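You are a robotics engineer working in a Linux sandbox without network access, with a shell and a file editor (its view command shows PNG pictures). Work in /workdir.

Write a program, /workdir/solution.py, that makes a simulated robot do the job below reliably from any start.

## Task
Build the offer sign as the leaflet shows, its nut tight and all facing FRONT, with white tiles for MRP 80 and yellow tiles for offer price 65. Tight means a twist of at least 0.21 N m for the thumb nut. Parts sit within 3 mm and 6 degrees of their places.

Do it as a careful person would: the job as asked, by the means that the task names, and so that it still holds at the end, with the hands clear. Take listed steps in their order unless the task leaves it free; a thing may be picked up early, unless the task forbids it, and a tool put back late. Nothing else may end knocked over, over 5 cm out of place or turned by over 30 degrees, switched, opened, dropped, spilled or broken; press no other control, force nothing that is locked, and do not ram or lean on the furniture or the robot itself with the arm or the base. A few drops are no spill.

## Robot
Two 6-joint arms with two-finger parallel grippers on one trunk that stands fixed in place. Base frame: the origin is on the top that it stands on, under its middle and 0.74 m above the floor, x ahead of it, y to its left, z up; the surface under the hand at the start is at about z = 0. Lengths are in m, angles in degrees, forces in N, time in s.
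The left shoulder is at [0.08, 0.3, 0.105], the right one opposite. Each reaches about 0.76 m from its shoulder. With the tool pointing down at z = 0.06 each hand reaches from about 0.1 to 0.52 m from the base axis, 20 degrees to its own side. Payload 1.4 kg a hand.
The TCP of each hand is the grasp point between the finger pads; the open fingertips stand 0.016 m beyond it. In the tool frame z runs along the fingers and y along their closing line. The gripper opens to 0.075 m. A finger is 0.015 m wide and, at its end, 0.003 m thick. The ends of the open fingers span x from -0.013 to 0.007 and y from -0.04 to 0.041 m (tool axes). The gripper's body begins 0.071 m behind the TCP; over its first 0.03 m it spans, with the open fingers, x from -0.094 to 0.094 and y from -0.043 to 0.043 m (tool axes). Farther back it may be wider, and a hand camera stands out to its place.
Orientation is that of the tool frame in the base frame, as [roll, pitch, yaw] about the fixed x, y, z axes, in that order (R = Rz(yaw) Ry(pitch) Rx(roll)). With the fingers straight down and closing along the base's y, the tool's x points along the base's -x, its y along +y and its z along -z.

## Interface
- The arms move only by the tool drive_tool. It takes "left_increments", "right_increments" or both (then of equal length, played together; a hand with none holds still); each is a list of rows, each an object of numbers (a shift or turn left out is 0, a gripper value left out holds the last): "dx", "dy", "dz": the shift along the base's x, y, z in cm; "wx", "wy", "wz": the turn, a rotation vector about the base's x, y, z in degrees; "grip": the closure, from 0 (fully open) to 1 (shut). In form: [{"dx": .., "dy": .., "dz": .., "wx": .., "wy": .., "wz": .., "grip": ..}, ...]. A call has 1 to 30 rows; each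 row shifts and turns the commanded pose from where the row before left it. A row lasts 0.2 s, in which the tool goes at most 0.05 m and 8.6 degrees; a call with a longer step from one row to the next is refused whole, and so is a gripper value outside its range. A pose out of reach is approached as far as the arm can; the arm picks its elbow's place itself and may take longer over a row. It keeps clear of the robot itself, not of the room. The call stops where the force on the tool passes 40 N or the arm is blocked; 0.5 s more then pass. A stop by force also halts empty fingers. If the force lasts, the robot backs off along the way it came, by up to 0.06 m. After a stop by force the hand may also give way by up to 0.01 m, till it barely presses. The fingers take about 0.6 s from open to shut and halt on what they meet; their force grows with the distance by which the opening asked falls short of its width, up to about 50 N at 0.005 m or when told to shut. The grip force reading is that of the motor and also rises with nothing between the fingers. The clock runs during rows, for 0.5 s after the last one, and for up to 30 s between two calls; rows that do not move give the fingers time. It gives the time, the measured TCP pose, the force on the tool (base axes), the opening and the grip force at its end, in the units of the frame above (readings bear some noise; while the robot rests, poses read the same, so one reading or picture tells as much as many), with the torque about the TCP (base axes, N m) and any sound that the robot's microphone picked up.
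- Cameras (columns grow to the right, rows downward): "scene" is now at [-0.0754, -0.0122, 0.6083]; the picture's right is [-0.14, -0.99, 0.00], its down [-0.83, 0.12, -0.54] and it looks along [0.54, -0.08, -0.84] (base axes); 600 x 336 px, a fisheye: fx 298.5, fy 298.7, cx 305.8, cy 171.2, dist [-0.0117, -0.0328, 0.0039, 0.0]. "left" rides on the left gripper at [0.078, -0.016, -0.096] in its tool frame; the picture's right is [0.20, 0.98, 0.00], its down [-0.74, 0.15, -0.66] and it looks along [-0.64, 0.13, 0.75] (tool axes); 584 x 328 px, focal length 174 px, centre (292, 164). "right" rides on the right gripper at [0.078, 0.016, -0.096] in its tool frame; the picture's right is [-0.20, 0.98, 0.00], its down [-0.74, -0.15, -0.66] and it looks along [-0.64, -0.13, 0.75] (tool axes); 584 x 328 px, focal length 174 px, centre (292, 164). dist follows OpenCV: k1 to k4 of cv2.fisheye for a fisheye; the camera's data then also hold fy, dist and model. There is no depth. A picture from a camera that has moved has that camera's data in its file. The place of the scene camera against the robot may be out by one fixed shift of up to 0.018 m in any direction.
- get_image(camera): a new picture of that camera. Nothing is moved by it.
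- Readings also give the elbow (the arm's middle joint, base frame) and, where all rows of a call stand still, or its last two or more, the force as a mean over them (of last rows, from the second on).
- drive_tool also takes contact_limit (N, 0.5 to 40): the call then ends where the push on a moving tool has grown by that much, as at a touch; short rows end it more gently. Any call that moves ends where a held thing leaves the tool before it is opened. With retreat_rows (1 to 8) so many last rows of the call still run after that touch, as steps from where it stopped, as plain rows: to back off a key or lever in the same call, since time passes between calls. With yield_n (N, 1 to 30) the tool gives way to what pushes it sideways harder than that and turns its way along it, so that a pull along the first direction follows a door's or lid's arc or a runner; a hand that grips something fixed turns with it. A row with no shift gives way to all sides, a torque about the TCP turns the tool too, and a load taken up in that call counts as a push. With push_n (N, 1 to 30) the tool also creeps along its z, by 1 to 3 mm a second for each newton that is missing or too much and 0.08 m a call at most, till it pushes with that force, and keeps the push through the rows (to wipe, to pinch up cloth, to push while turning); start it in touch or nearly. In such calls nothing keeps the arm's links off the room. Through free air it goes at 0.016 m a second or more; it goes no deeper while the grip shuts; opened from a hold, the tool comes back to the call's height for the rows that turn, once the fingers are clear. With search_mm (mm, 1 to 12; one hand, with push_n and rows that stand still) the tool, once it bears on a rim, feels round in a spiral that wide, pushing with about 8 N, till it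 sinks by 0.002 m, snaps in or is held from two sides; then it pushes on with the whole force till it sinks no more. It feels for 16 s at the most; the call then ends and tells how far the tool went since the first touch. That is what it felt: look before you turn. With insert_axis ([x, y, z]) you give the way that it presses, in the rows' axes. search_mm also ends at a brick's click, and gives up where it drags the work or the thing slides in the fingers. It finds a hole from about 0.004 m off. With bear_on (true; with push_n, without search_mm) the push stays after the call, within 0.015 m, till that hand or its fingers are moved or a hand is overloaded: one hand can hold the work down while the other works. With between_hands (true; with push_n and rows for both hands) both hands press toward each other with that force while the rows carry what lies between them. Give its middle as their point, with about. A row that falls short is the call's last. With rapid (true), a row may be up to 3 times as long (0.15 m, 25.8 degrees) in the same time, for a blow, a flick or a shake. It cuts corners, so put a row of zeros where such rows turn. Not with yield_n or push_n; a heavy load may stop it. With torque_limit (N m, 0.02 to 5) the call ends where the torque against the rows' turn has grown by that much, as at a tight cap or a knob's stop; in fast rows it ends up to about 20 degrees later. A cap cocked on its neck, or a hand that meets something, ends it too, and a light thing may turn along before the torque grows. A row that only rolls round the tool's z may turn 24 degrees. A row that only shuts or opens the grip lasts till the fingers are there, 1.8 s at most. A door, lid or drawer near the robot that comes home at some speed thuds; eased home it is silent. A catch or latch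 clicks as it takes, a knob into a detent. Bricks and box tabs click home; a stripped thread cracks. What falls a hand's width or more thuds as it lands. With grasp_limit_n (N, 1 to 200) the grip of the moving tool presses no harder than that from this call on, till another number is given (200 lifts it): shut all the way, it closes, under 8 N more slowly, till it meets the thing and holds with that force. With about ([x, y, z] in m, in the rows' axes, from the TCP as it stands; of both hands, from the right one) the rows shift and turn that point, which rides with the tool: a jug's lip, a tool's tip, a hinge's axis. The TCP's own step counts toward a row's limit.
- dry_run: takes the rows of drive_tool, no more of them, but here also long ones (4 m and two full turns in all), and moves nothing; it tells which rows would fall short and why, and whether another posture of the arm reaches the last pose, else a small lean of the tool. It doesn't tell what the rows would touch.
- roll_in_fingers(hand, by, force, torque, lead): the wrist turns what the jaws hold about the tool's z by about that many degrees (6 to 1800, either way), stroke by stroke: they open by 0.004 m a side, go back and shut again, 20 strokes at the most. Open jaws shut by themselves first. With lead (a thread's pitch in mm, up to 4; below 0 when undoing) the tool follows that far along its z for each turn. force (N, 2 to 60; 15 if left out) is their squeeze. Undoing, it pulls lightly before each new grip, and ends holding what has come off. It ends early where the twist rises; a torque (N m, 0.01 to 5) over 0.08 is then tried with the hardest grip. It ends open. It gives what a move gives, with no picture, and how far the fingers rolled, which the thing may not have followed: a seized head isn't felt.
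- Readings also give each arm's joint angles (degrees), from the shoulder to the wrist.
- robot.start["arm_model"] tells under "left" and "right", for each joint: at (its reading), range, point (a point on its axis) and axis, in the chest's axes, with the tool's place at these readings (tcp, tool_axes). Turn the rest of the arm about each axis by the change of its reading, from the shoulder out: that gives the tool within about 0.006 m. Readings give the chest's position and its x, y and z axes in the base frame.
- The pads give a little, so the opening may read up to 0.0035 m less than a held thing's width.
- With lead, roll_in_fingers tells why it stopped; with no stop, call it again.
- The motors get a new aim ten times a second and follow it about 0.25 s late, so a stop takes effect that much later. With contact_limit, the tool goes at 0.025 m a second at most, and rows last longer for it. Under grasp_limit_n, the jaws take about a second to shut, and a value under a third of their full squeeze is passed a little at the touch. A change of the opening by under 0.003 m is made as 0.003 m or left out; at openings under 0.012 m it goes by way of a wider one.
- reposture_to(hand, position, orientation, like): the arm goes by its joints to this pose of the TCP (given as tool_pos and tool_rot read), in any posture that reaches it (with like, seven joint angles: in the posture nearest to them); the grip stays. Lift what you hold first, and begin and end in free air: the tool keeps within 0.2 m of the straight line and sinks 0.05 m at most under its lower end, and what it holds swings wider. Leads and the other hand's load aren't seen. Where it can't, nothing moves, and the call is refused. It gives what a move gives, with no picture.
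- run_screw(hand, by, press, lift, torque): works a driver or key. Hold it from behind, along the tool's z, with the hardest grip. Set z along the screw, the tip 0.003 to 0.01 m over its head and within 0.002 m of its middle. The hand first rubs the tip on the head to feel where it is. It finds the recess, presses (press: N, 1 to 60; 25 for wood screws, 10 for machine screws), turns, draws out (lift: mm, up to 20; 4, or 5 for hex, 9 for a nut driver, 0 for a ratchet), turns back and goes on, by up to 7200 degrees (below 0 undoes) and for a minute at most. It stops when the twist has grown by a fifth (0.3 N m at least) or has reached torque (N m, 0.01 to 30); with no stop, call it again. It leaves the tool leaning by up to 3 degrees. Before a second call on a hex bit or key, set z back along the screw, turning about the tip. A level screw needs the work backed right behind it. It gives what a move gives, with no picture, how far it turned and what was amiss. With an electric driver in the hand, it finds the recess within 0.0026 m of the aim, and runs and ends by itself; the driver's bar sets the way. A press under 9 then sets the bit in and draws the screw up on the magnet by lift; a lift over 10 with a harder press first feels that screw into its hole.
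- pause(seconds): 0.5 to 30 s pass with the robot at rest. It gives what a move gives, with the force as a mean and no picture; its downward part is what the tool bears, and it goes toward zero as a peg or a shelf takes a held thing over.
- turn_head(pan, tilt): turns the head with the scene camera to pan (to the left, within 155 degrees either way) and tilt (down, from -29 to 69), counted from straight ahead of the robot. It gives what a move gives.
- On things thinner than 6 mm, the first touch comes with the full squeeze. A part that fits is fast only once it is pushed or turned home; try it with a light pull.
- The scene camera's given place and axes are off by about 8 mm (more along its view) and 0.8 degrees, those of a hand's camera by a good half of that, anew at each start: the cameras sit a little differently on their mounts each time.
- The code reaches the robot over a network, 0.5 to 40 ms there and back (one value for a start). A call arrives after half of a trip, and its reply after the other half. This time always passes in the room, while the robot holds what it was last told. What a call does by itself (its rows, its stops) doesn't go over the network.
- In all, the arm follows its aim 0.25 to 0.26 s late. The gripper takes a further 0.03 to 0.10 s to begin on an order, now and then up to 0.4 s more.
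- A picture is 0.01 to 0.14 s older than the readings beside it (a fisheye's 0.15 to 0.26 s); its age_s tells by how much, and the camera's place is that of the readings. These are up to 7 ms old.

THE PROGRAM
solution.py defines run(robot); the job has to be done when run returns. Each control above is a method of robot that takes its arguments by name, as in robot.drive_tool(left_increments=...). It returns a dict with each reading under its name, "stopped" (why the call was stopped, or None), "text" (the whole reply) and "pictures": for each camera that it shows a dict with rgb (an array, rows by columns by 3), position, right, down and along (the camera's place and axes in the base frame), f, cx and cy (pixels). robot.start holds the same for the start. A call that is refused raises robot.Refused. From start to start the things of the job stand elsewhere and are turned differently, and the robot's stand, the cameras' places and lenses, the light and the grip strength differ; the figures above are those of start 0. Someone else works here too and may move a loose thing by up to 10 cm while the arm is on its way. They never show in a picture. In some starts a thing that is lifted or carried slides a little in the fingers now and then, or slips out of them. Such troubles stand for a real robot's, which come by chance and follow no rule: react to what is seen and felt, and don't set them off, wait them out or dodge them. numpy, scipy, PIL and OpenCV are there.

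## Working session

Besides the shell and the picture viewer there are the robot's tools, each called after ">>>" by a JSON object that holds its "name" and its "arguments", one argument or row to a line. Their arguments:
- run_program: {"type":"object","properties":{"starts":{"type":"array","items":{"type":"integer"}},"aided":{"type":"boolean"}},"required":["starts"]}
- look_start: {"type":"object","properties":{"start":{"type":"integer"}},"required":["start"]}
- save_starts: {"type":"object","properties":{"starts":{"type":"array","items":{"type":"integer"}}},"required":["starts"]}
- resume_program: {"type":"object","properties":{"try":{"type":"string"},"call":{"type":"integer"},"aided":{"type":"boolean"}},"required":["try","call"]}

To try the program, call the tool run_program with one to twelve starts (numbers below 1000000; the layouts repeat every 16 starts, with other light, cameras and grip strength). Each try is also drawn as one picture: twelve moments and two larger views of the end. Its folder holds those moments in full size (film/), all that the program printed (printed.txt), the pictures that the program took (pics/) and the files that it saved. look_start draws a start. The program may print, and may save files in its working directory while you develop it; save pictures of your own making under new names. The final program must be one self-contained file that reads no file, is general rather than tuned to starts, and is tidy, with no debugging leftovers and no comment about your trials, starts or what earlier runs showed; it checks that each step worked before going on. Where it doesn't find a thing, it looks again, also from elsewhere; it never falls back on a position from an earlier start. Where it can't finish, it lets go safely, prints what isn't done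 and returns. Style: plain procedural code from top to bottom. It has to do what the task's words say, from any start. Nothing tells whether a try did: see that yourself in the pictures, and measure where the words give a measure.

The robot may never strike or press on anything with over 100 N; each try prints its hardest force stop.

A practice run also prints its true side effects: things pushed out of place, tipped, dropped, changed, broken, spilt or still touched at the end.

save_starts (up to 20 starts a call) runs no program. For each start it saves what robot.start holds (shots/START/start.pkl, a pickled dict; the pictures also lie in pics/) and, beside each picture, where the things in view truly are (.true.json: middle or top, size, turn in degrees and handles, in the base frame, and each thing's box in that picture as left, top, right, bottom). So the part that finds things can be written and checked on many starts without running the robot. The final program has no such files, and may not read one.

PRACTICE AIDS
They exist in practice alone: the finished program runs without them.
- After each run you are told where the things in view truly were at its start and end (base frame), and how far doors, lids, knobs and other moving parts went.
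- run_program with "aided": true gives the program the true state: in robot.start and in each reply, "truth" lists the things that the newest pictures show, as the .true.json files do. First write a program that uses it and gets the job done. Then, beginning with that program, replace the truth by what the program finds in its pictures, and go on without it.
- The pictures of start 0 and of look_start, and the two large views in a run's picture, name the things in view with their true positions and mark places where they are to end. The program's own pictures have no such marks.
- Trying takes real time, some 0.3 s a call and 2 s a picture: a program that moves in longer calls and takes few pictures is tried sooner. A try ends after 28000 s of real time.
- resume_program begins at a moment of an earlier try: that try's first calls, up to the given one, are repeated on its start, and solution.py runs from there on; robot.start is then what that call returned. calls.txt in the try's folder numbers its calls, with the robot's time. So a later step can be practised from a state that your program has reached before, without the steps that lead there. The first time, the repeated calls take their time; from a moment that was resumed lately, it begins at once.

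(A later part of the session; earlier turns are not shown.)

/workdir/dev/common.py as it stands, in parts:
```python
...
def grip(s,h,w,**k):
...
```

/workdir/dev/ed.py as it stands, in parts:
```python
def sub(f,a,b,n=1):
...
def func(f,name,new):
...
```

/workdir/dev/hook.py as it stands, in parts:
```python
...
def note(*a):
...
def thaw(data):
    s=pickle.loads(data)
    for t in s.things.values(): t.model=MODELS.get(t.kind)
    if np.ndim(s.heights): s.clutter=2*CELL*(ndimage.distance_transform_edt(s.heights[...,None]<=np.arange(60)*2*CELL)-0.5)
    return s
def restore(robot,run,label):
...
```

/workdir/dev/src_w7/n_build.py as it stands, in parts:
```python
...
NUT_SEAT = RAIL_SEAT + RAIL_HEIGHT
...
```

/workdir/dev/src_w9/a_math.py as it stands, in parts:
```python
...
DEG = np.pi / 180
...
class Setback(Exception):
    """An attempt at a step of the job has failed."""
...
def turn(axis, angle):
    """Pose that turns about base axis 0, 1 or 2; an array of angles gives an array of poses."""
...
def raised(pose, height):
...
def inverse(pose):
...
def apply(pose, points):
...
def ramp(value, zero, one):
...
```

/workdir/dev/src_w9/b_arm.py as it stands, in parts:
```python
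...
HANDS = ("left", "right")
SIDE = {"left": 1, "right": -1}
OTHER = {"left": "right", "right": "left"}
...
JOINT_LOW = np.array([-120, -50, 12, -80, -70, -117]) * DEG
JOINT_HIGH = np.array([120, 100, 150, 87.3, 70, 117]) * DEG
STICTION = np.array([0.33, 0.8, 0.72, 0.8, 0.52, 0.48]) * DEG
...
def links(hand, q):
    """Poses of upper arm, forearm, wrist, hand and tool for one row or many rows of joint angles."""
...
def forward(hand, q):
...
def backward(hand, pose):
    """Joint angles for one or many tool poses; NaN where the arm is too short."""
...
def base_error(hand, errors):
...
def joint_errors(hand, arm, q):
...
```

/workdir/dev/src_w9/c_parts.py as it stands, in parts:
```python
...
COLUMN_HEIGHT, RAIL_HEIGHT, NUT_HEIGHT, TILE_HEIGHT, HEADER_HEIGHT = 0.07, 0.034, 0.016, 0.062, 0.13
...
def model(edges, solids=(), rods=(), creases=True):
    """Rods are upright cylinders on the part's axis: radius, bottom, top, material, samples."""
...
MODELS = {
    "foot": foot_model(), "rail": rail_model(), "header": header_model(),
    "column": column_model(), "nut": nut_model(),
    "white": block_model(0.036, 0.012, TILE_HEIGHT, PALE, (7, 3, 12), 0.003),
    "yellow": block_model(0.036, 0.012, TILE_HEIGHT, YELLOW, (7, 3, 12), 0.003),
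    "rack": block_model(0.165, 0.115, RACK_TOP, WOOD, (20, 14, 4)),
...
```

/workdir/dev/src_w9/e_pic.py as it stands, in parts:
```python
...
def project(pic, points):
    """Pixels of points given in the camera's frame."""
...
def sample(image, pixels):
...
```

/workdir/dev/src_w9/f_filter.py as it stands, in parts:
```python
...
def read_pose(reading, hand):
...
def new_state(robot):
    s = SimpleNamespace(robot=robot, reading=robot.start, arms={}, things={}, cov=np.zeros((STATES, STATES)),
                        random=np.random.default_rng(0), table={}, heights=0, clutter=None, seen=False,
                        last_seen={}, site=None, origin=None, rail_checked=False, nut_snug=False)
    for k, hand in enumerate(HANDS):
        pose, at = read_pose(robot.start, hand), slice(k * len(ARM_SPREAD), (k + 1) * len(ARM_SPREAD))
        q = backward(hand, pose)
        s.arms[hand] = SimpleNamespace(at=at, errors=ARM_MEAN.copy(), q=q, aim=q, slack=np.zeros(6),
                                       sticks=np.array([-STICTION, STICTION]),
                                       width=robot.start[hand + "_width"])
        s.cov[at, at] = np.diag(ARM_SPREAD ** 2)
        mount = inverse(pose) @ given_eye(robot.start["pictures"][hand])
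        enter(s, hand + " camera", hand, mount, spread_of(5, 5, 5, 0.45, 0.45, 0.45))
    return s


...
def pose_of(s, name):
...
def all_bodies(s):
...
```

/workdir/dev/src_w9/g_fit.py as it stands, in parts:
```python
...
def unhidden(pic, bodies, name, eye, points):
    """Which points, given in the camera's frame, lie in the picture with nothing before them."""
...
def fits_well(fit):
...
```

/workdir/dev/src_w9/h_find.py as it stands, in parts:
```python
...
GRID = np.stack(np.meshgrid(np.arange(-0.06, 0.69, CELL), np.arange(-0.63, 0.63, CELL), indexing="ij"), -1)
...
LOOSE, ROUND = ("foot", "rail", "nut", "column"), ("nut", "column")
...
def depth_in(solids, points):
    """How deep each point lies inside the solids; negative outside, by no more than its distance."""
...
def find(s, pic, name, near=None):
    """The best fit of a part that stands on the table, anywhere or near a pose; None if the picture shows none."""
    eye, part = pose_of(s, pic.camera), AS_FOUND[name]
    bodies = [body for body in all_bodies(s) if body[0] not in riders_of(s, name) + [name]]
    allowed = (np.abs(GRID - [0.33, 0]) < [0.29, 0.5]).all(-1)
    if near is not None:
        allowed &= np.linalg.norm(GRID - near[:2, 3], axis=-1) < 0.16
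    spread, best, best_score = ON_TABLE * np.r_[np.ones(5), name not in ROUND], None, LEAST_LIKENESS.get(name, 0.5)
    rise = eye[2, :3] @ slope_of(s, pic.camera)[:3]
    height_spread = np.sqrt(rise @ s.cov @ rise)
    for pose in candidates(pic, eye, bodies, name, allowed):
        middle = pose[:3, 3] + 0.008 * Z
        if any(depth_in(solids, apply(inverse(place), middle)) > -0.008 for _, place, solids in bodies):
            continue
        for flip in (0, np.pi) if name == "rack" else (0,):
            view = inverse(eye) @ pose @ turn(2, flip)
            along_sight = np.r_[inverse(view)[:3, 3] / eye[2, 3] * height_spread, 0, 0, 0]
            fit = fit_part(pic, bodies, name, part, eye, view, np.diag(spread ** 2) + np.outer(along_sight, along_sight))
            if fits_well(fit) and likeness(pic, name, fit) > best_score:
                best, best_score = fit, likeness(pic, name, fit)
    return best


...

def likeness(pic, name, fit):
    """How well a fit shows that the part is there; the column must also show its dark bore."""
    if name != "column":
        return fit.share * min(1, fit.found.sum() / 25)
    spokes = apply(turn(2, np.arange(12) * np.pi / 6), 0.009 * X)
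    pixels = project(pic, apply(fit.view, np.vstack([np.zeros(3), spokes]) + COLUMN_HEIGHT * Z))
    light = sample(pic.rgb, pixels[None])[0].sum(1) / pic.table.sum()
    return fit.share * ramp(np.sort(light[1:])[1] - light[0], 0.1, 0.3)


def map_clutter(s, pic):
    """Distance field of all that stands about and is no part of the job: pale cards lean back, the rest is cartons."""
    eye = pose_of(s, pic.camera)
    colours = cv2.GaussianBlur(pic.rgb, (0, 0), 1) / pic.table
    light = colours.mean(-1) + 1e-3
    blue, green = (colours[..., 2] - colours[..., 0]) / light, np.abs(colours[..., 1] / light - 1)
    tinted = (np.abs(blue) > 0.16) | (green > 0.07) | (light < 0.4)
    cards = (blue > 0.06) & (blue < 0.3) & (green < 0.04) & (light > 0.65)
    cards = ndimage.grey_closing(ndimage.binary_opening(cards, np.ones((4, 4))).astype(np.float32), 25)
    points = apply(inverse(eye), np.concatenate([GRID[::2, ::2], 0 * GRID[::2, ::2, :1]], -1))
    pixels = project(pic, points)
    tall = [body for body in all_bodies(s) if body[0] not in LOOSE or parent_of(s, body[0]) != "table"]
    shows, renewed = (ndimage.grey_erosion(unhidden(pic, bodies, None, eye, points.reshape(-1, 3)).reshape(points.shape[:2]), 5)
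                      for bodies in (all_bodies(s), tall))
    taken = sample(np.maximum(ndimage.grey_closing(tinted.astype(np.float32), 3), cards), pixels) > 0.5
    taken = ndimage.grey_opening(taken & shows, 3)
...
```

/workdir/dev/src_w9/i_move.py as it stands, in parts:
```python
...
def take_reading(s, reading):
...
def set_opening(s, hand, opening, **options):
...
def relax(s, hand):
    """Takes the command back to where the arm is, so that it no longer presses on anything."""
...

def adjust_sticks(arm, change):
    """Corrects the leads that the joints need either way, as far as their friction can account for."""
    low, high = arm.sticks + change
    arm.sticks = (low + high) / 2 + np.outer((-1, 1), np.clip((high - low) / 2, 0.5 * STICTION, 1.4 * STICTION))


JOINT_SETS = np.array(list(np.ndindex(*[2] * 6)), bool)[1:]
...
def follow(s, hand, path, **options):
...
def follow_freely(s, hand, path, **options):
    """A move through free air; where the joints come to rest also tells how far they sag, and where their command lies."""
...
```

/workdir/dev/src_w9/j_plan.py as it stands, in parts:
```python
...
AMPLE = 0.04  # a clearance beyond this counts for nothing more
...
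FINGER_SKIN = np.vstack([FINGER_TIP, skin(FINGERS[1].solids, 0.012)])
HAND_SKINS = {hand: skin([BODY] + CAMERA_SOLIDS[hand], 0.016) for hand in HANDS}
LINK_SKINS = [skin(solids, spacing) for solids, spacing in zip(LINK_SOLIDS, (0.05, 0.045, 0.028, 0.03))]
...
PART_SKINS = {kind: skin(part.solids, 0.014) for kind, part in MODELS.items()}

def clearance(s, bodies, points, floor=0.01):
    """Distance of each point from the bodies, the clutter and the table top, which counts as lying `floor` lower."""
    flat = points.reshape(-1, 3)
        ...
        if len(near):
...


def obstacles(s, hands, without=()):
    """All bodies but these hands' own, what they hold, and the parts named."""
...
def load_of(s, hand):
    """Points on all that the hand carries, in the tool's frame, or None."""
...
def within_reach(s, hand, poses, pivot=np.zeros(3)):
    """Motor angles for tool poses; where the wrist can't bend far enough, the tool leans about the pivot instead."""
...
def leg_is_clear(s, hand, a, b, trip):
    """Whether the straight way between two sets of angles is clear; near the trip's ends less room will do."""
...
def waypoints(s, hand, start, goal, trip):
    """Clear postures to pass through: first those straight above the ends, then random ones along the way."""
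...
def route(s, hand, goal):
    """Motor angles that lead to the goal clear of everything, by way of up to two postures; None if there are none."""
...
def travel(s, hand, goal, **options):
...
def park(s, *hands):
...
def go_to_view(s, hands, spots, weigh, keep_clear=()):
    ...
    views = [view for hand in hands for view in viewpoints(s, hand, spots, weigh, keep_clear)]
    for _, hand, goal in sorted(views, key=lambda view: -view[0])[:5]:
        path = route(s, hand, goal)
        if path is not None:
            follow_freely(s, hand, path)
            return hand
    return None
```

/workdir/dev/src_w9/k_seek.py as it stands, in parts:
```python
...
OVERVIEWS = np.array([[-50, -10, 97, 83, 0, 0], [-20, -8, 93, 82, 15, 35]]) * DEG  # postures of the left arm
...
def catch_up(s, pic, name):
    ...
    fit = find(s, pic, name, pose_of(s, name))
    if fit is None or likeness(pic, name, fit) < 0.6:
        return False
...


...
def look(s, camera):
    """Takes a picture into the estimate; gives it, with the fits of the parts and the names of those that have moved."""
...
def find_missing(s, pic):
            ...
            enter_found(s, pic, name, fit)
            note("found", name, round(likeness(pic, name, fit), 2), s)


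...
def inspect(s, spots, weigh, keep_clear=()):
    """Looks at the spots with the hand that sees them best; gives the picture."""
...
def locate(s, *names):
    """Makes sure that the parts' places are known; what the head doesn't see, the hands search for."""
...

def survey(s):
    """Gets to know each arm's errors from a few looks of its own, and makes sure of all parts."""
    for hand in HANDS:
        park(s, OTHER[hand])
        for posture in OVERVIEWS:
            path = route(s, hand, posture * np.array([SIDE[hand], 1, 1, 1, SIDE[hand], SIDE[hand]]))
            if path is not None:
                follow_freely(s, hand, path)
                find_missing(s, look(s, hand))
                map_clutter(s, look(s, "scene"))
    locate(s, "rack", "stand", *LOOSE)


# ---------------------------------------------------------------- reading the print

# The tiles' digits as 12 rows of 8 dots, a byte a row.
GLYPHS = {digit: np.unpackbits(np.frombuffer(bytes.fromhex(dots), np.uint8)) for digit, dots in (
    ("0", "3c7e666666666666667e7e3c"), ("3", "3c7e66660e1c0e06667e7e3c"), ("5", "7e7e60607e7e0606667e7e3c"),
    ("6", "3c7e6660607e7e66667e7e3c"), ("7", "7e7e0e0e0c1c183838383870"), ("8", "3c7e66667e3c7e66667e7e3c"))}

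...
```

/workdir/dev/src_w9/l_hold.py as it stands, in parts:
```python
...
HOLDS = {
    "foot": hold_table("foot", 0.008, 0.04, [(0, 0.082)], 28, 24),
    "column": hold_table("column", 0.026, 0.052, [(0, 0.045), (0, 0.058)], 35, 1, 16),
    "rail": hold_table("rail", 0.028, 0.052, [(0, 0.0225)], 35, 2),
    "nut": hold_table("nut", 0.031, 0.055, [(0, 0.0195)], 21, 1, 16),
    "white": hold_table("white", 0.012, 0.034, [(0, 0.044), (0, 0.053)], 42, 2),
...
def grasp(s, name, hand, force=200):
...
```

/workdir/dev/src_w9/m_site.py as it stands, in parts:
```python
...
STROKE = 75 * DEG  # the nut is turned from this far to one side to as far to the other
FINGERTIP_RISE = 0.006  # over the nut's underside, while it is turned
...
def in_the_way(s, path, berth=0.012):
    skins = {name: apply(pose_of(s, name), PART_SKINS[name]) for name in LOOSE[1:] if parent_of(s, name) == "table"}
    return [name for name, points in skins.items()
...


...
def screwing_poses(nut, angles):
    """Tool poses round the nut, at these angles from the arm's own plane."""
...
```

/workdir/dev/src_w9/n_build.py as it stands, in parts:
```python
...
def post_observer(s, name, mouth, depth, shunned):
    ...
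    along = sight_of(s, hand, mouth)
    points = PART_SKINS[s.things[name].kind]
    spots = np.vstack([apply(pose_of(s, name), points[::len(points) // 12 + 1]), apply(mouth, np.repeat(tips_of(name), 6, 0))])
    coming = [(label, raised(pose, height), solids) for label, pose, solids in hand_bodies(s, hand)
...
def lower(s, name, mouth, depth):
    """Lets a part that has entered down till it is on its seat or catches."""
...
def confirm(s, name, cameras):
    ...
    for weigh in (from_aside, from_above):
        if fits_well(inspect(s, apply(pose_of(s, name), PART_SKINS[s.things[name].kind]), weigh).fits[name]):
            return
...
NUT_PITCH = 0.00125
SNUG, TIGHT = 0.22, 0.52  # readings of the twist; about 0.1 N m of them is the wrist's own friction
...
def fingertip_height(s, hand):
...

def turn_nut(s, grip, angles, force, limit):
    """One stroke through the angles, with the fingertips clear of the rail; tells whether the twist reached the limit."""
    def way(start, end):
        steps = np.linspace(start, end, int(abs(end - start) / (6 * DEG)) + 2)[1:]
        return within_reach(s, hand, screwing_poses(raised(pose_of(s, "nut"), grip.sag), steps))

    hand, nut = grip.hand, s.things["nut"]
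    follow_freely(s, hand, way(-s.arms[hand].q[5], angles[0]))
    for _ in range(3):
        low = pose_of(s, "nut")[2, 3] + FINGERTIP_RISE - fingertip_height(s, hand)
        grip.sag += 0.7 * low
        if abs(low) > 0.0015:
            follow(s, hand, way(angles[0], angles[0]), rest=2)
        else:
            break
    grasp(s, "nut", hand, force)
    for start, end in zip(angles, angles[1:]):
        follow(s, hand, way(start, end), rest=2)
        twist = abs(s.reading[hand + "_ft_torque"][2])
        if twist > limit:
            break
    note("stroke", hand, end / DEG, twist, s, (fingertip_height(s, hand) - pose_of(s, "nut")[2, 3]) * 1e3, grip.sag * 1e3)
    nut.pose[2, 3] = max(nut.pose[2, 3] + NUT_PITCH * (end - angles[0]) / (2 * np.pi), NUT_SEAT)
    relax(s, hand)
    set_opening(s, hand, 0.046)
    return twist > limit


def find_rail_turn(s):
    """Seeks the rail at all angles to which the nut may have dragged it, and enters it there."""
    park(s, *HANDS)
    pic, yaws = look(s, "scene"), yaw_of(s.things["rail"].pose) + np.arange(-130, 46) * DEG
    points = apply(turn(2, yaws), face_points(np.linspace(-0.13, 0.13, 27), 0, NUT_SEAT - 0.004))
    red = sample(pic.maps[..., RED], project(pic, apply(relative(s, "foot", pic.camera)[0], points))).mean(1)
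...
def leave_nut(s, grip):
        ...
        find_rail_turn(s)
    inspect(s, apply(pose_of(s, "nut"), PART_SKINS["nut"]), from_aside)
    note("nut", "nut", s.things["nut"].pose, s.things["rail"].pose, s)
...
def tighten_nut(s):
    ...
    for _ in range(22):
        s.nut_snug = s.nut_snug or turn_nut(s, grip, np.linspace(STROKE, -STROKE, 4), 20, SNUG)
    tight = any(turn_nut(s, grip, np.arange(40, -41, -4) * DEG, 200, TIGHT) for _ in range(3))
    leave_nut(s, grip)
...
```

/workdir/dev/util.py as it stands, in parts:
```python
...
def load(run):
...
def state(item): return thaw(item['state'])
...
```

```bash
cd /workdir/dev && python - <<'E'
from ed import *
sub('h_find.py','''def likeness(pic, name, fit):
    """How well a fit shows that the part is there; the column must also show its dark bore."""
    if name != "column":
        return fit.share * min(1, fit.found.sum() / 25)
    spokes = apply(turn(2, np.arange(12) * np.pi / 6), 0.009 * X)
    pixels = project(pic, apply(fit.view, np.vstack([np.zeros(3), spokes]) + COLUMN_HEIGHT * Z))
    light = sample(pic.rgb, pixels[None])[0].sum(1) / pic.table.sum()
    return fit.share * ramp(np.sort(light[1:])[1] - light[0], 0.1, 0.3)
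''','''def tints(colours):
    """Brightness, blueness and greenness of colours given relative to the table top's, and which are unlike it."""
    light = colours.mean(-1) + 1e-3
    blue, green = (colours[..., 2] - colours[..., 0]) / light, np.abs(colours[..., 1] / light - 1)
    return light, blue, green, (np.abs(blue) > 0.16) | (green > 0.07) | (light < 0.4)


def likeness(s, pic, name, fit):
    """How well a fit shows that the part is there. Small parts must have bare table round them, the column a dark bore."""
    worth = fit.share * (name == "column" or min(1, fit.found.sum() / 25))
    spokes, eye = apply(turn(2, np.arange(24) * 15 * DEG), X), pose_of(s, pic.camera)
    if name in ROUND:
        ring = apply(fit.view, np.vstack([0.023 * spokes, 0.031 * spokes]))
        bodies = [body for body in all_bodies(s) if body[0] != name] + [(name, eye @ fit.view, MODELS[name].solids)]
        unlike = tints(sample(pic.rgb, project(pic, ring[None]))[0] / pic.table)[-1][unhidden(pic, bodies, None, eye, ring)]
        worth *= ramp(unlike.sum() / (len(unlike) + 3), 0.65, 0.25)
    if name == "column":
        pixels = project(pic, apply(fit.view, np.vstack([np.zeros(3), 0.009 * spokes]) + COLUMN_HEIGHT * Z))
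        light = sample(pic.rgb, pixels[None])[0].sum(1) / pic.table.sum()
        worth *= ramp(np.sort(light[1:])[2] - light[0], 0.1, 0.3)
    return worth
''')
sub('h_find.py','''            if fits_well(fit) and likeness(pic, name, fit) > best_score:
                best, best_score = fit, likeness(pic, name, fit)''','''            if fits_well(fit) and likeness(s, pic, name, fit) > best_score:
                best, best_score = fit, likeness(s, pic, name, fit)''')
sub('h_find.py','''    colours = cv2.GaussianBlur(pic.rgb, (0, 0), 1) / pic.table
    light = colours.mean(-1) + 1e-3
    blue, green = (colours[..., 2] - colours[..., 0]) / light, np.abs(colours[..., 1] / light - 1)
    tinted = (np.abs(blue) > 0.16) | (green > 0.07) | (light < 0.4)
''','''    light, blue, green, tinted = tints(cv2.GaussianBlur(pic.rgb, (0, 0), 1) / pic.table)
''')
sub('h_find.py','''        allowed &= np.linalg.norm(GRID - near[:2, 3], axis=-1) < 0.16
''','''        allowed &= np.linalg.norm(GRID - near[:2, 3], axis=-1) < 0.16
    for pose in s.lookalikes if pic.camera == "scene camera" else ():
        allowed &= np.linalg.norm(GRID - pose[:2, 3], axis=-1) > 0.025
''')
sub('k_seek.py','likeness(pic, name, fit) < 0.6','likeness(s, pic, name, fit) < 0.6')
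sub('k_seek.py','round(likeness(pic, name, fit), 2)','round(likeness(s, pic, name, fit), 2)')
func('k_seek.py','survey','''def survey(s):
    """Gets to know each arm's errors from a few looks of its own, and makes sure of all parts."""
    shown = set()
    for hand in HANDS:
        park(s, OTHER[hand])
        for posture in OVERVIEWS:
            path = route(s, hand, posture * np.array([SIDE[hand], 1, 1, 1, SIDE[hand], SIDE[hand]]))
            if path is not None:
                follow_freely(s, hand, path)
                pic = look(s, hand)
                shown |= {name for name in pic.fits if fits_well(pic.fits[name])}
                find_missing(s, pic)
                map_clutter(s, look(s, "scene"))
    locate(s, "rack", "stand", *LOOSE)
    for name in ROUND:
        if name not in shown and not fits_well(inspect(s, skin_of(s, name), from_above).fits[name]):
            s.lookalikes.append(s.things.pop(name).pose)
            raise Setback(f"what was taken for the {name} is something else")
''')
sub('f_filter.py','last_seen={}, site','last_seen={}, lookalikes=[], site')
sub('j_plan.py','''def clearance(s,''','''def skin_of(s, name):
    return apply(pose_of(s, name), PART_SKINS[s.things[name].kind])


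def clearance(s,''')
sub('n_build.py','inspect(s, apply(pose_of(s, name), PART_SKINS[s.things[name].kind]), weigh)','inspect(s, skin_of(s, name), weigh)')
sub('n_build.py','inspect(s, apply(pose_of(s, "nut"), PART_SKINS["nut"]), from_aside)','inspect(s, skin_of(s, "nut"), from_aside)')
sub('n_build.py','''    points = PART_SKINS[s.things[name].kind]
    spots = np.vstack([apply(pose_of(s, name), points[::len(points) // 12 + 1]), apply''','''    points = skin_of(s, name)
    spots = np.vstack([points[::len(points) // 12 + 1], apply''')
sub('m_site.py','{name: apply(pose_of(s, name), PART_SKINS[name]) for name in LOOSE[1:]','{name: skin_of(s, name) for name in LOOSE[1:]')
sub('hook.py',"    for t in s.things.values(): t.model=MODELS.get(t.kind)\n","    for t in s.things.values(): t.model=MODELS.get(t.kind)\n    for k,v in dict(lookalikes=[]).items(): vars(s).setdefault(k,v)\n") if False else None
E
sed -i 's/^    for t in s.things.values(): t.model=MODELS.get(t.kind)$/&\n    for k,v in dict(lookalikes=[]).items(): vars(s).setdefault(k,v)/' hook.py; grep -c lookalikes hook.py; python lg.py 29/37 501 513 | cut -c1-200 | sed 's/  */ /g'
```

```text
1
501 l 2 [ 1.93 -0.32 2.36 0.09 0.9 0.18] p [169.4 38.6 111.8] q [-65.06 5.82 100.73 67. 0.32 -13.28] F [ 0. 0.4 -1.9] 
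502 l 1 [0 0 0 0 0 0] p [169.6 38.6 111.9] q [-65.02 5.84 100.7 67.02 0.32 -13.34] F [-0.4 0.9 -1.3] 
503 l 8 [ 4.07 1.82 44.6 0.66 0.19 -0.06] p [172.8 38. 157.1] q [-64.5 5.9 90.29 76.54 0.37 -13. ] F [-3.4 4.2 -4.5] 
506 l 19 [157.21 429.98 151.16 -4.88 -34.1 83.66] p [332.5 465.7 304.2] q [31.17 -9.82 79.25 66.46 -0.1 0.62] F [ 1.7 -0.3 0.7] 
507 r 16 [ 170.93 -289.89 22.33 9.51 0.95 -72.42] p [ 340.9 -459.6 302.6] q [-29.42 -9.41 79.5 65.62 0.67 1.2 ] F [-3.2 2.4 -6.6] 
509 r 1 [0 0 0 0 0 0] p [ 342.6 -459.8 304.5] q [-29.26 -9.25 79.11 65.44 0.71 1.02] F [-3.2 2.4 -6. ] 
510 r 30 [-132.15 402.43 -140.65 -91.39 1.68 177.12] p [215.3 -57.2 172.4] q [ 77.08 -17.34 117.35 61.68 20.1 -104.77] F [0.7 0.1 1.5] 
511 r 7 [ -2.47 -20.93 -89.04 -12.43 0.65 2.43] p [214.1 -80.2 85.7] q [ 77.4 -10.72 130.5 54.52 22.58 -108.32] F [0.1 0.2 2.5] 
513 r 8 [ -2.36 -1.51 -46.73 -0.01 0.83 0.07] p [212.6 -81.4 38.4] q [ 77.46 -6.59 138.5 42.5 22.2 -108.31] F [-0.5 0.5 3.2] 
```

```bash
cd /workdir/dev && cat > t16.py <<'E'
from util import *
L=load('29/37'); G={i['n']:i for i in L}; s=state(G[512]); h='right'
qs=[backward(h,read_pose(G[n]['reply'],h)) for n in (510,511,513)]
rail=[b for b in all_bodies(s) if b[0]=='rail']
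def parts(q):
    arm=s.arms[h]; poses=base_error(h,arm.errors)@np.array(links(h,q+joint_errors(h,arm,q))); f=FINGER_SKIN+[0,arm.width/2,0]
    sets={'fing':apply(poses[4],np.vstack([f,f*[1,-1,1]])),'hand':apply(poses[4],HAND_SKINS[h]),**{f'l{k}':apply(p,l) for k,(p,l) in enumerate(zip(poses,LINK_SKINS))}}
    out={}
    for k,v in sets.items():
        d=-depth_in(rail[0][2],apply(inverse(rail[0][1]),v)); out[k]=round(d.min()*1e3)
        if k=='hand': out['at']=(HAND_SKINS[h][d.argmin()]*1e3).round().tolist()
    return out
for a,b in zip(qs,qs[1:]):
    for t in np.linspace(0,1,5): print(parts(a+t*(b-a)))
P=read_pose(G[510]['reply'],h); print([ (round(r['dx'],1),round(r['dy'],1),round(r['dz'],1)) for r in G[511]['args']['right_increments'] if r]); print([ (round(r['dx'],1),round(r['dy'],1),round(r['dz'],1)) for r in G[510]['args']['right_increments'] if r][-12:])
E
python t16.py; cat ../src/d_hand.py; python vw.py 29/37:512
```

```text
{'fing': 26, 'hand': 83, 'at': [-79.0, -24.0, -66.0], 'l0': 235, 'l1': 184, 'l2': 139, 'l3': 106}
{'fing': 12, 'hand': 66, 'at': [-68.0, -35.0, -66.0], 'l0': 232, 'l1': 163, 'l2': 119, 'l3': 94}
{'fing': -7, 'hand': 50, 'at': [-52.0, -50.0, -66.0], 'l0': 230, 'l1': 142, 'l2': 106, 'l3': 77}
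{'fing': -5, 'hand': 37, 'at': [-22.0, -50.0, -66.0], 'l0': 228, 'l1': 123, 'l2': 88, 'l3': 60}
{'fing': 7, 'hand': 23, 'at': [-7.0, -50.0, -66.0], 'l0': 225, 'l1': 103, 'l2': 70, 'l3': 58}
{'fing': 7, 'hand': 23, 'at': [-7.0, -50.0, -66.0], 'l0': 225, 'l1': 103, 'l2': 70, 'l3': 58}
{'fing': 6, 'hand': 13, 'at': [8.0, -50.0, -66.0], 'l0': 224, 'l1': 96, 'l2': 58, 'l3': 57}
{'fing': 7, 'hand': 12, 'at': [8.0, -50.0, -66.0], 'l0': 222, 'l1': 99, 'l2': 48, 'l3': 57}
{'fing': 7, 'hand': 12, 'at': [8.0, -50.0, -66.0], 'l0': 221, 'l1': 96, 'l2': 37, 'l3': 58}
{'fing': 9, 'hand': 13, 'at': [63.0, -3.0, -82.0], 'l0': 220, 'l1': 88, 'l2': 28, 'l3': 59}
[(-0.1, -1.1, -2.6), (-0.2, -1.4, -2.4), (0.0, 0.0, 0.0), (0.0, 0.3, -2.0), (0.0, 0.1, -1.9)]
[(-0.9, 1.5, -0.3), (-1.0, 1.5, -0.3), (-1.1, 1.4, -0.3), (-1.2, 1.4, -0.3), (-1.3, 1.3, -0.3), (-1.4, 1.2, -0.3), (-1.5, 1.2, -0.3), (-1.6, 1.1, -0.3), (-1.6, 1.0, -0.3), (0.0, 0.0, 0.0), (0.0, -0.6, -2.9), (-0.1, -0.9, -2.8)]
from c_parts import *
# ---------------------------------------------------------------- the robot's own shape

OPEN = 0.075
# A finger is a tapering plate; its corners are given in the tool's frame with its pad on y = 0.
FINGER_OUTER = np.array([[6.85, 3, 11], [7.36, 6.98, -13.2], [7.48, 22.6, -51]]) * MM
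FINGER_FAR = np.array([[-5.69, -0.56, 13.9], [-52.4, 2.06, -39]]) * MM
FINGER_TIP = np.array([[7, 0, 16], [7, 3, 16], [-7, 0, 16], [-7, 3, 16]]) * MM
FINGER_WAIST = np.array([[7.5, 0, -13], [7.5, 7, -13], [-31, 0, -13], [-31, 7, -13]]) * MM
FINGER_ROOT = np.array([[9, 0, -68], [9, 29, -68], [-80, 0, -68], [-80, 29, -68]]) * MM
BODY = solid([[x, y, z] for x in (-0.094, 0.008) for y in (-0.05, 0.05) for z in (-0.066, -0.1)])
LINK_SOLIDS = ([box(0, 0.075, 0.085, -0.045, 0.3)], [box(0.125, 0.31, 0.07, 0.0, 0.095)],
               [box(0, 0.07, 0.07, -0.07, 0.035), box(0.027, 0.122, 0.066, -0.107, -0.04)],
               [cylinder(0.034, -0.07, 0.02)])
MOUNTINGS = [("pole", np.eye(4), [cylinder(0.056, 0, 0.05)]), ("scene camera", np.eye(4), [box(-0.005, 0.07, 0.07, 0, 0.5)])]
MOUNTINGS += [("base", BASE[hand], [cylinder(0.06, -0.105, 0), box(0, 0.08, 0.21, -0.105, -0.095)]) for hand in HANDS]


def camera_solids(hand):
    """The hand's camera and the stalk that it sits on."""
    middle = np.array([0.083, -0.017 * SIDE[hand], -0.102])
    cube = np.array([[x, y, z] for x in (-1, 1) for y in (-1, 1) for z in (-1, 1)])
    return [solid(middle + 0.02 * cube), solid(np.vstack([middle + 0.007 * cube, [-0.02, 0, -0.125] + 0.007 * cube]))]


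def finger_model(side):
    """The finger on that side of the tool's y, with the edges that the hand's own camera sees."""
    flip, dark, edges = np.array([1, side, 1]), (DARK, DARK), []
    for a, b, left, right, count in ((FINGER_OUTER[1], FINGER_OUTER[0], X, Y + 0.2 * Z, 8),
                                     (FINGER_OUTER[2], FINGER_OUTER[1], X, Y + 0.4 * Z, 16),
                                     (FINGER_FAR[0], FINGER_FAR[1], -Y, Z - X, 20)):
        start, end = (a, b)[::side]
        edges += line(start * flip, end * flip, left * flip, right * flip, dark, count)
    halves = ((FINGER_TIP, FINGER_WAIST), (FINGER_WAIST, FINGER_ROOT))
    return model(edges, [solid(np.vstack(half) * flip) for half in halves], creases=False)


FINGERS = {side: finger_model(side) for side in (-1, 1)}
CAMERA_SOLIDS = {hand: camera_solids(hand) for hand in HANDS}
512 right rail:0.11! rack:0.48 stan:0.84 head:0.89 nut:1.00 t0:0.91 t1:0.87
```

```bash
cd /workdir/dev && grep -n "arm_room(\|route(\|clearance(" ../src/*.py | cut -c1-175
```

```text
../src/j_plan.py:36:def clearance(s, bodies, points, floor=0.01):
../src/j_plan.py:59:def arm_room(s, hand, q, width, bodies, load=None):
../src/j_plan.py:66:    room = (clearance(s, bodies, grip) + 0.008 * ramp(points[:, 2], -0.015, 0.005)).min(-1)
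../src/j_plan.py:68:    room = np.minimum(room, clearance(s, [body for body in bodies if body[0] not in ("base", "unknown")], limbs).min(-1))
../src/j_plan.py:71:        room = np.minimum(room, clearance(s, bodies, load, 0).min(-1))
../src/j_plan.py:100:    return all((arm_room(s, hand, q[k::3], s.arms[hand].width, trip.bodies, trip.load) > needed[k::3]).all()
../src/j_plan.py:112:    vias = vias[arm_room(s, hand, vias, s.arms[hand].width, trip.bodies, trip.load) > trip.berth + 0.002]
../src/j_plan.py:116:def route(s, hand, goal):
../src/j_plan.py:119:    rooms = arm_room(s, hand, np.array([start, goal]), s.arms[hand].width, trip.bodies, trip.load)
../src/j_plan.py:139:    path = None if np.isnan(goal).any() else route(s, hand, goal)
../src/j_plan.py:186:        clear = batch[arm_room(s, hand, q[batch], arm.width, bodies + list(keep_clear)) > 0.028]
../src/j_plan.py:195:        path = route(s, hand, goal)
../src/k_seek.py:108:            path = route(s, hand, posture * np.array([SIDE[hand], 1, 1, 1, SIDE[hand], SIDE[hand]]))
../src/l_hold.py:58:    coming = arm_room(s, hand, q, kind.opening, bodies + [(name, end.pose, s.things[name].model.solids)])
../src/l_hold.py:60:    return (np.minimum(coming.min(0) - 0.002, arm_room(s, hand, q, kind.width, bodies).min(0)) - 0.001) / 0.007
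../src/l_hold.py:189:    room = clearance(s, obstacles(s, HANDS, [name]) + list(keep_clear), points, floor=1).min(-1)
../src/m_site.py:28:    room = clearance(s, obstacles(s, HANDS, PARTS[:2] + list(ROUND)), apply(path, PART_SKINS["foot"][::2]), floor=1).min(-1)
../src/m_site.py:57:    return min(margin, arm_room(s, hand, q, HOLDS["nut"].opening, obstacles(s, HANDS, LOOSE)).min() / 0.015 - 0.4)
../src/m_site.py:93:    rooms, options = clearance(s, obstacles(s, [], LOOSE), apply(sites, points), floor=1).min(-1), []
../src/m_site.py:268:    room = clearance(s, obstacles(s, HANDS, LOOSE), apply(spots, circle), floor=1).min(-1)
../src/n_build.py:333:            cramped = arm_room(s, hand, arm.q, arm.width, obstacles(s, HANDS), load_of(s, hand)) < 0.008
```

```bash
cd /workdir/dev && python - <<'E'
from ed import *
sub('j_plan.py','def clearance(s, bodies, points, floor=0.01):\n    """Distance of each point from the bodies, the clutter and the table top, which counts as lying `floor` lower."""\n    flat = points.reshape(-1, 3)\n    room = np.minimum(flat[:, 2] + floor, AMPLE)',
 'def clearance(s, bodies, points, table=True):\n    """Distance of each point from the bodies, the clutter and, unless it is left out, the table top."""\n    flat = points.reshape(-1, 3)\n    room = np.minimum(flat[:, 2], AMPLE) if table else np.full(len(flat), AMPLE)')
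for f in ('l_hold.py','m_site.py'):
    t=open('../src/'+f).read().replace('floor=1','table=False'); open('../src/'+f,'w').write(t)
sub('j_plan.py','def arm_room(s, hand, q, width, bodies, load=None):\n    """Least clearance of the arm at each row of motor angles; the fingertips and a load may go close by things."""',
 'def arm_room(s, hand, q, width, bodies, load=None, leeway=0.0):\n    """Least clearance of the arm and its load at each row of motor angles; the fingertips\' counts for `leeway` more."""')
sub('j_plan.py','+ 0.008 * ramp(points','+ leeway * ramp(points')
sub('j_plan.py','clearance(s, bodies, load, 0)','clearance(s, bodies, load)')
sub('l_hold.py','''    coming = arm_room(s, hand, q, kind.opening, bodies + [(name, end.pose, s.things[name].model.solids)])
''','''    coming = arm_room(s, hand, q, kind.opening, bodies + [(name, end.pose, s.things[name].model.solids)], leeway=0.008)
''')
sub('l_hold.py','''    return (np.minimum(coming.min(0) - 0.002, arm_room(s, hand, q, kind.width, bodies).min(0)) - 0.001) / 0.007''',
'''    leaving = arm_room(s, hand, q, kind.width, bodies, leeway=0.008)
    return (np.minimum(coming.min(0) - 0.002, leaving.min(0)) - 0.001) / 0.007''')
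sub('m_site.py','''    return min(margin, arm_room(s, hand, q, HOLDS["nut"].opening, obstacles(s, HANDS, LOOSE)).min() / 0.015 - 0.4)''',
'''    return min(margin, arm_room(s, hand, q, HOLDS["nut"].opening, obstacles(s, HANDS, LOOSE)).min() / 0.015 - 0.4)''')
func('j_plan.py','route','''def route(s, hand, goal, trip):
    """Motor angles that lead to the goal within the trip's berth, by way of up to two postures; None if there are none."""
    start, outs, ins = s.arms[hand].q, [], []
    if leg_is_clear(s, hand, start, goal, trip):
        return [goal]
    for via in waypoints(s, hand, start, goal, trip):
        leaves, arrives = (leg_is_clear(s, hand, end, via, trip) for end in (start, goal))
        if leaves and arrives:
            return [via, via, goal]
        pairs = [(via, other) for other in ins[:2] + ins[2:][-2:]] * leaves
        pairs += [(other, via) for other in outs[:2] + outs[2:][-2:]] * arrives
        for first, second in pairs:
            if leg_is_clear(s, hand, first, second, trip):
                return [first, first, second, second, goal]
        outs, ins = outs + [via] * leaves, ins + [via] * arrives
    return None


def try_travel(s, hand, goal, pace=1.0):
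    """Goes to the motor angles by the widest way, the slower the narrower it is; tells whether there is one."""
    ends, trip = np.array([s.arms[hand].q, goal]), SimpleNamespace(bodies=obstacles(s, [hand]), load=load_of(s, hand))
    rooms = arm_room(s, hand, ends, s.arms[hand].width, trip.bodies, trip.load)
    trip.ends = list(zip(ends, np.minimum(rooms, rooms / 0.7) - 0.001))
    for trip.berth in (0.02, 0.014, 0.011, 0.009, 0.007) if rooms[1] > -0.005 else ():
        path = route(s, hand, goal, trip)
        if path is not None:
            follow_freely(s, hand, path, pace=np.clip(min(trip.berth, rooms[1]) / 0.02, 0.4, pace))
            return True
    return False
''')
func('j_plan.py','travel','''def travel(s, hand, goal, pace=1.0):
    if not try_travel(s, hand, goal, pace):
        raise Setback(f"the {hand} arm finds no clear way")
''')
sub('j_plan.py','''    for _, hand, goal in sorted(views, key=lambda view: -view[0])[:5]:
        path = route(s, hand, goal)
        if path is not None:
            follow_freely(s, hand, path)
            return hand
    return None''','''    return next((hand for _, hand, goal in sorted(views, key=lambda view: -view[0])[:5] if try_travel(s, hand, goal)), None)''')
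sub('k_seek.py','''            path = route(s, hand, posture * np.array([SIDE[hand], 1, 1, 1, SIDE[hand], SIDE[hand]]))
            if path is not None:
                follow_freely(s, hand, path)
''','''            if try_travel(s, hand, posture * np.array([SIDE[hand], 1, 1, 1, SIDE[hand], SIDE[hand]])):
''')
func('i_move.py','adjust_sticks','''def adjust_sticks(arm, change):
    """Corrects the leads that the joints need either way, as far as their friction can account for."""
    low, high = arm.sticks + change
    middle = np.clip((low + high) / 2, -1.3 * STICTION, 1.3 * STICTION)
    arm.sticks = middle + np.outer((-1, 1), np.clip((high - low) / 2, 0.5 * STICTION, 1.4 * STICTION))
''')
func('i_move.py','follow_freely','''def pin_command(s, hand):
    """Stops and long runs of rows leave it unsure where the command lies; a move on the spot sets it anew."""
    aim = np.clip(s.arms[hand].q, JOINT_LOW, JOINT_HIGH)
    pose = forward(hand, aim)
    angles = Rotation.from_matrix(pose[:3, :3]).as_euler("xyz", degrees=True)
    with suppress(s.robot.Refused):
        take_reading(s, s.robot.reposture_to(hand=hand, position=pose[:3, 3].tolist(), orientation=angles.tolist(),
                                             like=s.reading[hand + "_joint angles"]))
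        s.arms[hand].aim = aim


def follow_freely(s, hand, path, **options):
    """A move through free air; where the joints come to rest also tells what lead they need."""
    arm = s.arms[hand]
    pin_command(s, hand)
    last = path[-1] - ([arm.q] + list(path))[-2]
    follow(s, hand, path, rest=2, **options)
    surprise = (np.abs(last) > DEG) * (arm.aim - arm.q - arm.sticks[1 * (last > 0), range(6)])
    adjust_sticks(arm, 0.5 * np.clip(surprise, -DEG, DEG))
''')
func('n_build.py','turn_nut','''def turn_nut(s, grip, angles, force, limit):
    """One stroke through the angles, with the fingertips clear of the rail, or till the twist has reached the limit.

    Gives the twist. Fingers that roll off the nut show that it is snug.
    """
    def way(start, end):
        steps = np.linspace(start, end, int(abs(end - start) / (6 * DEG)) + 2)[1:]
        return within_reach(s, hand, screwing_poses(raised(pose_of(s, "nut"), grip.sag), steps))

    hand, nut = grip.hand, s.things["nut"]
    follow_freely(s, hand, way(-s.arms[hand].q[5], angles[0]))
    for _ in range(3):
        low = pose_of(s, "nut")[2, 3] + FINGERTIP_RISE - fingertip_height(s, hand)
        grip.sag = np.clip(grip.sag + 0.7 * low, -0.003, 0.006)
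        if abs(low) < 0.0015:
            break
        follow(s, hand, way(angles[0], angles[0]), rest=2)
    grasp(s, "nut", hand, force)
    for start, end in zip(angles, angles[1:]):
        try:
            follow(s, hand, way(start, end), rest=2)
        except Setback:
            if s.arms[hand].width > 0.029:
                raise
        twist = abs(s.reading[hand + "_ft_torque"][2]) if s.arms[hand].width > 0.029 else SNUG
        if twist >= limit or s.arms[hand].width <= 0.029:
            break
    note("stroke", hand, end / DEG, twist, s, (fingertip_height(s, hand) - pose_of(s, "nut")[2, 3]) * 1e3, grip.sag * 1e3)
    nut.pose[2, 3] = max(nut.pose[2, 3] + NUT_PITCH * (end - angles[0]) / (2 * np.pi), NUT_SEAT)
    relax(s, hand)
    set_opening(s, hand, 0.046)
    return twist
''')
sub('n_build.py','''np.linspace(STROKE, -STROKE, 4), 20, SNUG)
    tight = any(turn_nut(s, grip, np.arange(40, -41, -4) * DEG, 200, TIGHT) for _ in range(3))''','''np.linspace(STROKE, -STROKE, 4), 20, SNUG) >= SNUG
    tight = any(turn_nut(s, grip, np.arange(40, -41, -4) * DEG, 200, TIGHT) >= TIGHT for _ in range(3))''')
E
head -16 ../src/a_math.py; ./n.sh 29 38 | sed -n '/step7/,$p' | head -5; ./n.sh 29 38 | awk '/PICK tile 2/,0' | grep -v "lined" | cut -c1-150 | head -70
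```

```text
"""Builds the offer sign: foot, column, price rail, thumb nut, four tiles and the header board.

One filter holds the arms' errors, the cameras' mounts and the poses of all parts, and is fed by
fitting edge models of the parts to each picture. Moves are planned against that estimate.
Lengths are in metres and angles in radians; a pose is a 4 x 4 matrix.
"""
from types import SimpleNamespace

import cv2
import numpy as np
from scipy import ndimage
from scipy.spatial import ConvexHull
from scipy.spatial.transform import Rotation

DEG = np.pi / 180
MM = 0.001
#413 661s PICK tile 2 left 0.366 [ 0. 0. 53. 0. -35. 0.]
#429 671s SETBACK the fingers don't get round the tile 2
#431 675s PICK tile 2 left 0.369 [ 0. 0. 53. 0. -35. 0.]
#441 683s lifted left F=[-5.2 12.6 -4.4] T=[-0.09, 0.01, 0.03] w=11.0
#453 699s dip left [-0. 0. -6.6 -2.5 2.9 0.1] F=[-0.9 1.3 -0.4] T=[-0.01, 0.0, -0.01] w=11.0
#455 702s lower left -15.5 [ 0.4 0.5 -15.5 -0. 0.1 0.2] F=[ 1.7 -0.7 4. ] T=[0.13, 0.1, 0.04] w=11.0
#460 706s placed tile 2 [ 0.1 0.1 0.2 -0.2 0.1 0.2] err [ 4.8 -4.9 0.1 -0.4]
#463 711s PICK tile 0 right 1 [ 0. 0. 44. 43.5 -0. 174.7]
#471 719s lifted right F=[-0.8 0.8 -4.1] T=[-0.02, -0.03, -0.06] w=11.2
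#497 743s dip right [-0.1 -0.2 -8.8 -0.8 -1.3 -0.4] F=[-2.8 -6.5 -2.8] T=[0.05, -0.02, -0.02] w=11.0
#499 745s lower right -17.8 [ 0.1 0.1 -16.5 -0.2 -0.2 -0.3] F=[2.9 8.8 4.9] T=[-0.15, 0.02, -0.08] w=11.0
#503 749s placed tile 0 [-0. -0. 0.5 -0. -0. -0.3] err [ 5.7 -5.4 0.4 0.1]
#505 752s PICK tile 4 right 1 [ 0. 0. 53. 21.9 -0. 178.7]
#517 761s lifted right F=[-0.3 0.4 -4.1] T=[-0.09, -0.09, 0.0] w=11.0
#561 805s dip right [-0.2 0.1 -5.2 -0.8 -1.2 -0.8] F=[-1.7 -2.3 -0.4] T=[0.01, -0.02, 0.02] w=11.0
#563 807s lower right -14.1 [ -0.6 -0.1 -14.8 -0.1 0. -0.2] F=[3.8 6.9 3.8] T=[-0.06, 0.05, -0.08] w=11.0
#568 811s placed tile 4 [ 0. 0.1 0.2 -0.2 -0. -0.1] err [ 5.2 -5.3 0.1 -0.6]
#571 817s PICK tile 3 right 1 [ 0. 0. 53. 21.9 -0. 178.7]
#581 826s lifted right F=[ 0.5 -1.4 -4.2] T=[0.09, -0.03, 0.03] w=11.0
#605 861s dip right [ 0. -0.5 -5.7 -0.8 -1.3 -0.4] F=[-1.6 -1.9 -0. ] T=[-0.03, 0.01, 0.0] w=11.0
#607 863s lower right -14.7 [ 0. -0.2 -15.3 -0.1 -0.2 -0.2] F=[2.8 6.2 3.9] T=[-0.09, -0.02, -0.08] w=11.0
#612 867s placed tile 3 [-0.1 -0.1 0.2 0.1 -0. -0.2] err [ 5.3 -5.7 -0. 0.2]
#615 874s PICK header left 1 [ 0. 0. 120. 0. -28. 0.]
#624 880s lifted left F=[-3.4 1.5 -5.9] T=[-0.06, -0.03, 0.02] w=7.5
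#657 916s dip left [ 0.7 0. -1.3 -0.1 0.8 -0. ] F=[-1.8 3.8 -1.1] T=[-0.2, -0.07, -0.01] w=7.5
#658 916s NOT IN header [ 0.57 -2.94]
#676 932s dip left [ 0.1 0.1 -4.8 -0.6 1.8 -0. ] F=[-1.7 2.8 -1.3] T=[0.03, 0.0, -0.03] w=7.5
#677 933s NOT IN header [-0.78 -9.37]
#687 943s dip left [-0. 0.3 -4.3 -0.5 1.6 0.1] F=[-1.7 2. -2.1] T=[-0.03, -0.02, 0.03] w=7.5
#688 944s NOT IN header [-0.48 -8.21]
#738 983s dip left [ 0.8 0. -4. -0.4 1.6 -0.1] F=[-1. 1.7 -1.5] T=[-0.02, -0.04, -0.01] w=7.5
#739 984s NOT IN header [-1.27 -7.32]
#778 1011s dip left [ 0.6 0.4 -4.6 -1.1 1.8 0. ] F=[-2.4 1. -2.2] T=[0.02, 0.0, 0.04] w=7.5
#779 1012s NOT IN header [-1.31 -8.25]
#830 1046s dip left [ 0.2 0.8 -4.1 -0.2 1.4 0.2] F=[-1.8 1.1 -1.1] T=[0.06, 0.0, 0.05] w=7.5
#831 1047s NOT IN header [-1.75 -6.66]
#832 1048s SETBACK the header doesn't go in
#896 1103s dip left [ 0.7 -0.2 -3.2 -0.3 1.2 -0.1] F=[-0.8 1.5 -0.5] T=[0.06, 0.02, 0.0] w=7.5
#897 1104s NOT IN header [-0.71 -6.08]
#911 1114s dip left [ 0.6 -0. -4.6 -0.5 1.6 -0.1] F=[-1. 1.3 -1.7] T=[0.0, -0.01, 0.01] w=7.5
#912 1115s NOT IN header [-1.36 -8.26]
#922 1124s dip left [ 0.3 0.1 -3.8 -0.4 1.5 -0. ] F=[-1.2 1.5 -1.6] T=[0.04, 0.03, 0.03] w=7.5
#923 1124s NOT IN header [-0.9 -7.22]
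#987 1172s dip left [-0.2 0.5 -3.3 -0.6 1.3 0. ] F=[-1.4 0.4 -0.2] T=[0.05, -0.01, -0.01] w=7.5
#988 1173s NOT IN header [-0.47 -6.25]
#999 1182s dip left [ 0.3 0. -4.1 -0.3 1.5 -0. ] F=[-0.5 0.7 0.2] T=[0.07, -0.02, -0.03] w=7.5
#1000 1183s NOT IN header [-0.54 -7.48]
#1026 1202s dip left [ 0.6 -0.5 -2.7 0. 0.8 -0.2] F=[-0.3 1.2 0.5] T=[0.08, 0.03, -0.03] w=7.5
#1027 1203s NOT IN header [-1.42 -4.59]
#1028 1204s SETBACK the header doesn't go in
#1049 1228s dip left [ 0.6 0. -5.1 -0.4 1.6 -0.1] F=[-0.4 1.5 -1.2] T=[0.03, -0.02, -0.05] w=7.5
#1050 1229s NOT IN header [-1.81 -8.69]
#1064 1240s dip left [ 0.5 0.3 -3.2 -0.3 1.4 -0.1] F=[-0.4 1.2 1. ] T=[0.04, 0.04, -0.01] w=7.5
#1065 1241s NOT IN header [-0.48 -6.43]
#1126 1282s dip left [ 1.2 -0.4 -0.9 -0. 0.8 -0.2] F=[-2.3 3.4 -0.8] T=[-0.18, -0.01, 0.06] w=7.5
#1127 1283s NOT IN header [ 0.73 -2.59]
#1146 1301s dip left [ 0.6 -0.1 -1.2 0.2 0.7 0.2] F=[-1.2 2.8 0.7] T=[-0.15, -0.03, 0.06] w=7.5
#1147 1302s NOT IN header [ 0.71 -2.7 ]
#1166 1316s dip left [ 0.2 -0.1 -3.8 0.2 1.3 -0.1] F=[-0.8 1.9 -0.6] T=[0.03, 0.03, 0.01] w=7.5
#1167 1316s NOT IN header [-0.79 -6.9 ]
#1204 1339s dip left [ 0.5 -0.2 -2.9 0.3 1.2 -0.1] F=[-0.2 2.2 -0.8] T=[0.01, 0.01, -0.05] w=7.5
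#1205 1339s NOT IN header [-0.26 -5.98]
#1206 1340s SETBACK the header doesn't go in
#1233 1365s dip left [ 0.4 0.2 -4.3 -0.6 1.7 0.1] F=[-1.3 0.8 -1. ] T=[0.0, -0.04, 0.01] w=7.5
#1234 1365s NOT IN header [-1.24 -7.98]
#1255 1378s dip left [ 0. -0.4 -4.5 -0.6 1.8 -0.1] F=[-0.7 1.4 -0.6] T=[0.02, 0.01, 0.03] w=7.5
#1256 1379s NOT IN header [-1.46 -8.44]
#1280 1395s dip left [-0.5 -0.3 -4.2 -0.4 1.7 -0.1] F=[-0.3 1.2 -0.1] T=[0.02, 0.04, -0.04] w=7.5
#1281 1396s NOT IN header [-1.24 -7.85]
#1301 1413s dip left [ 0.3 0.3 -3.4 -0.2 1.3 0. ] F=[-0.8 0.8 1.1] T=[0.07, -0.03, -0.03] w=7.5
```

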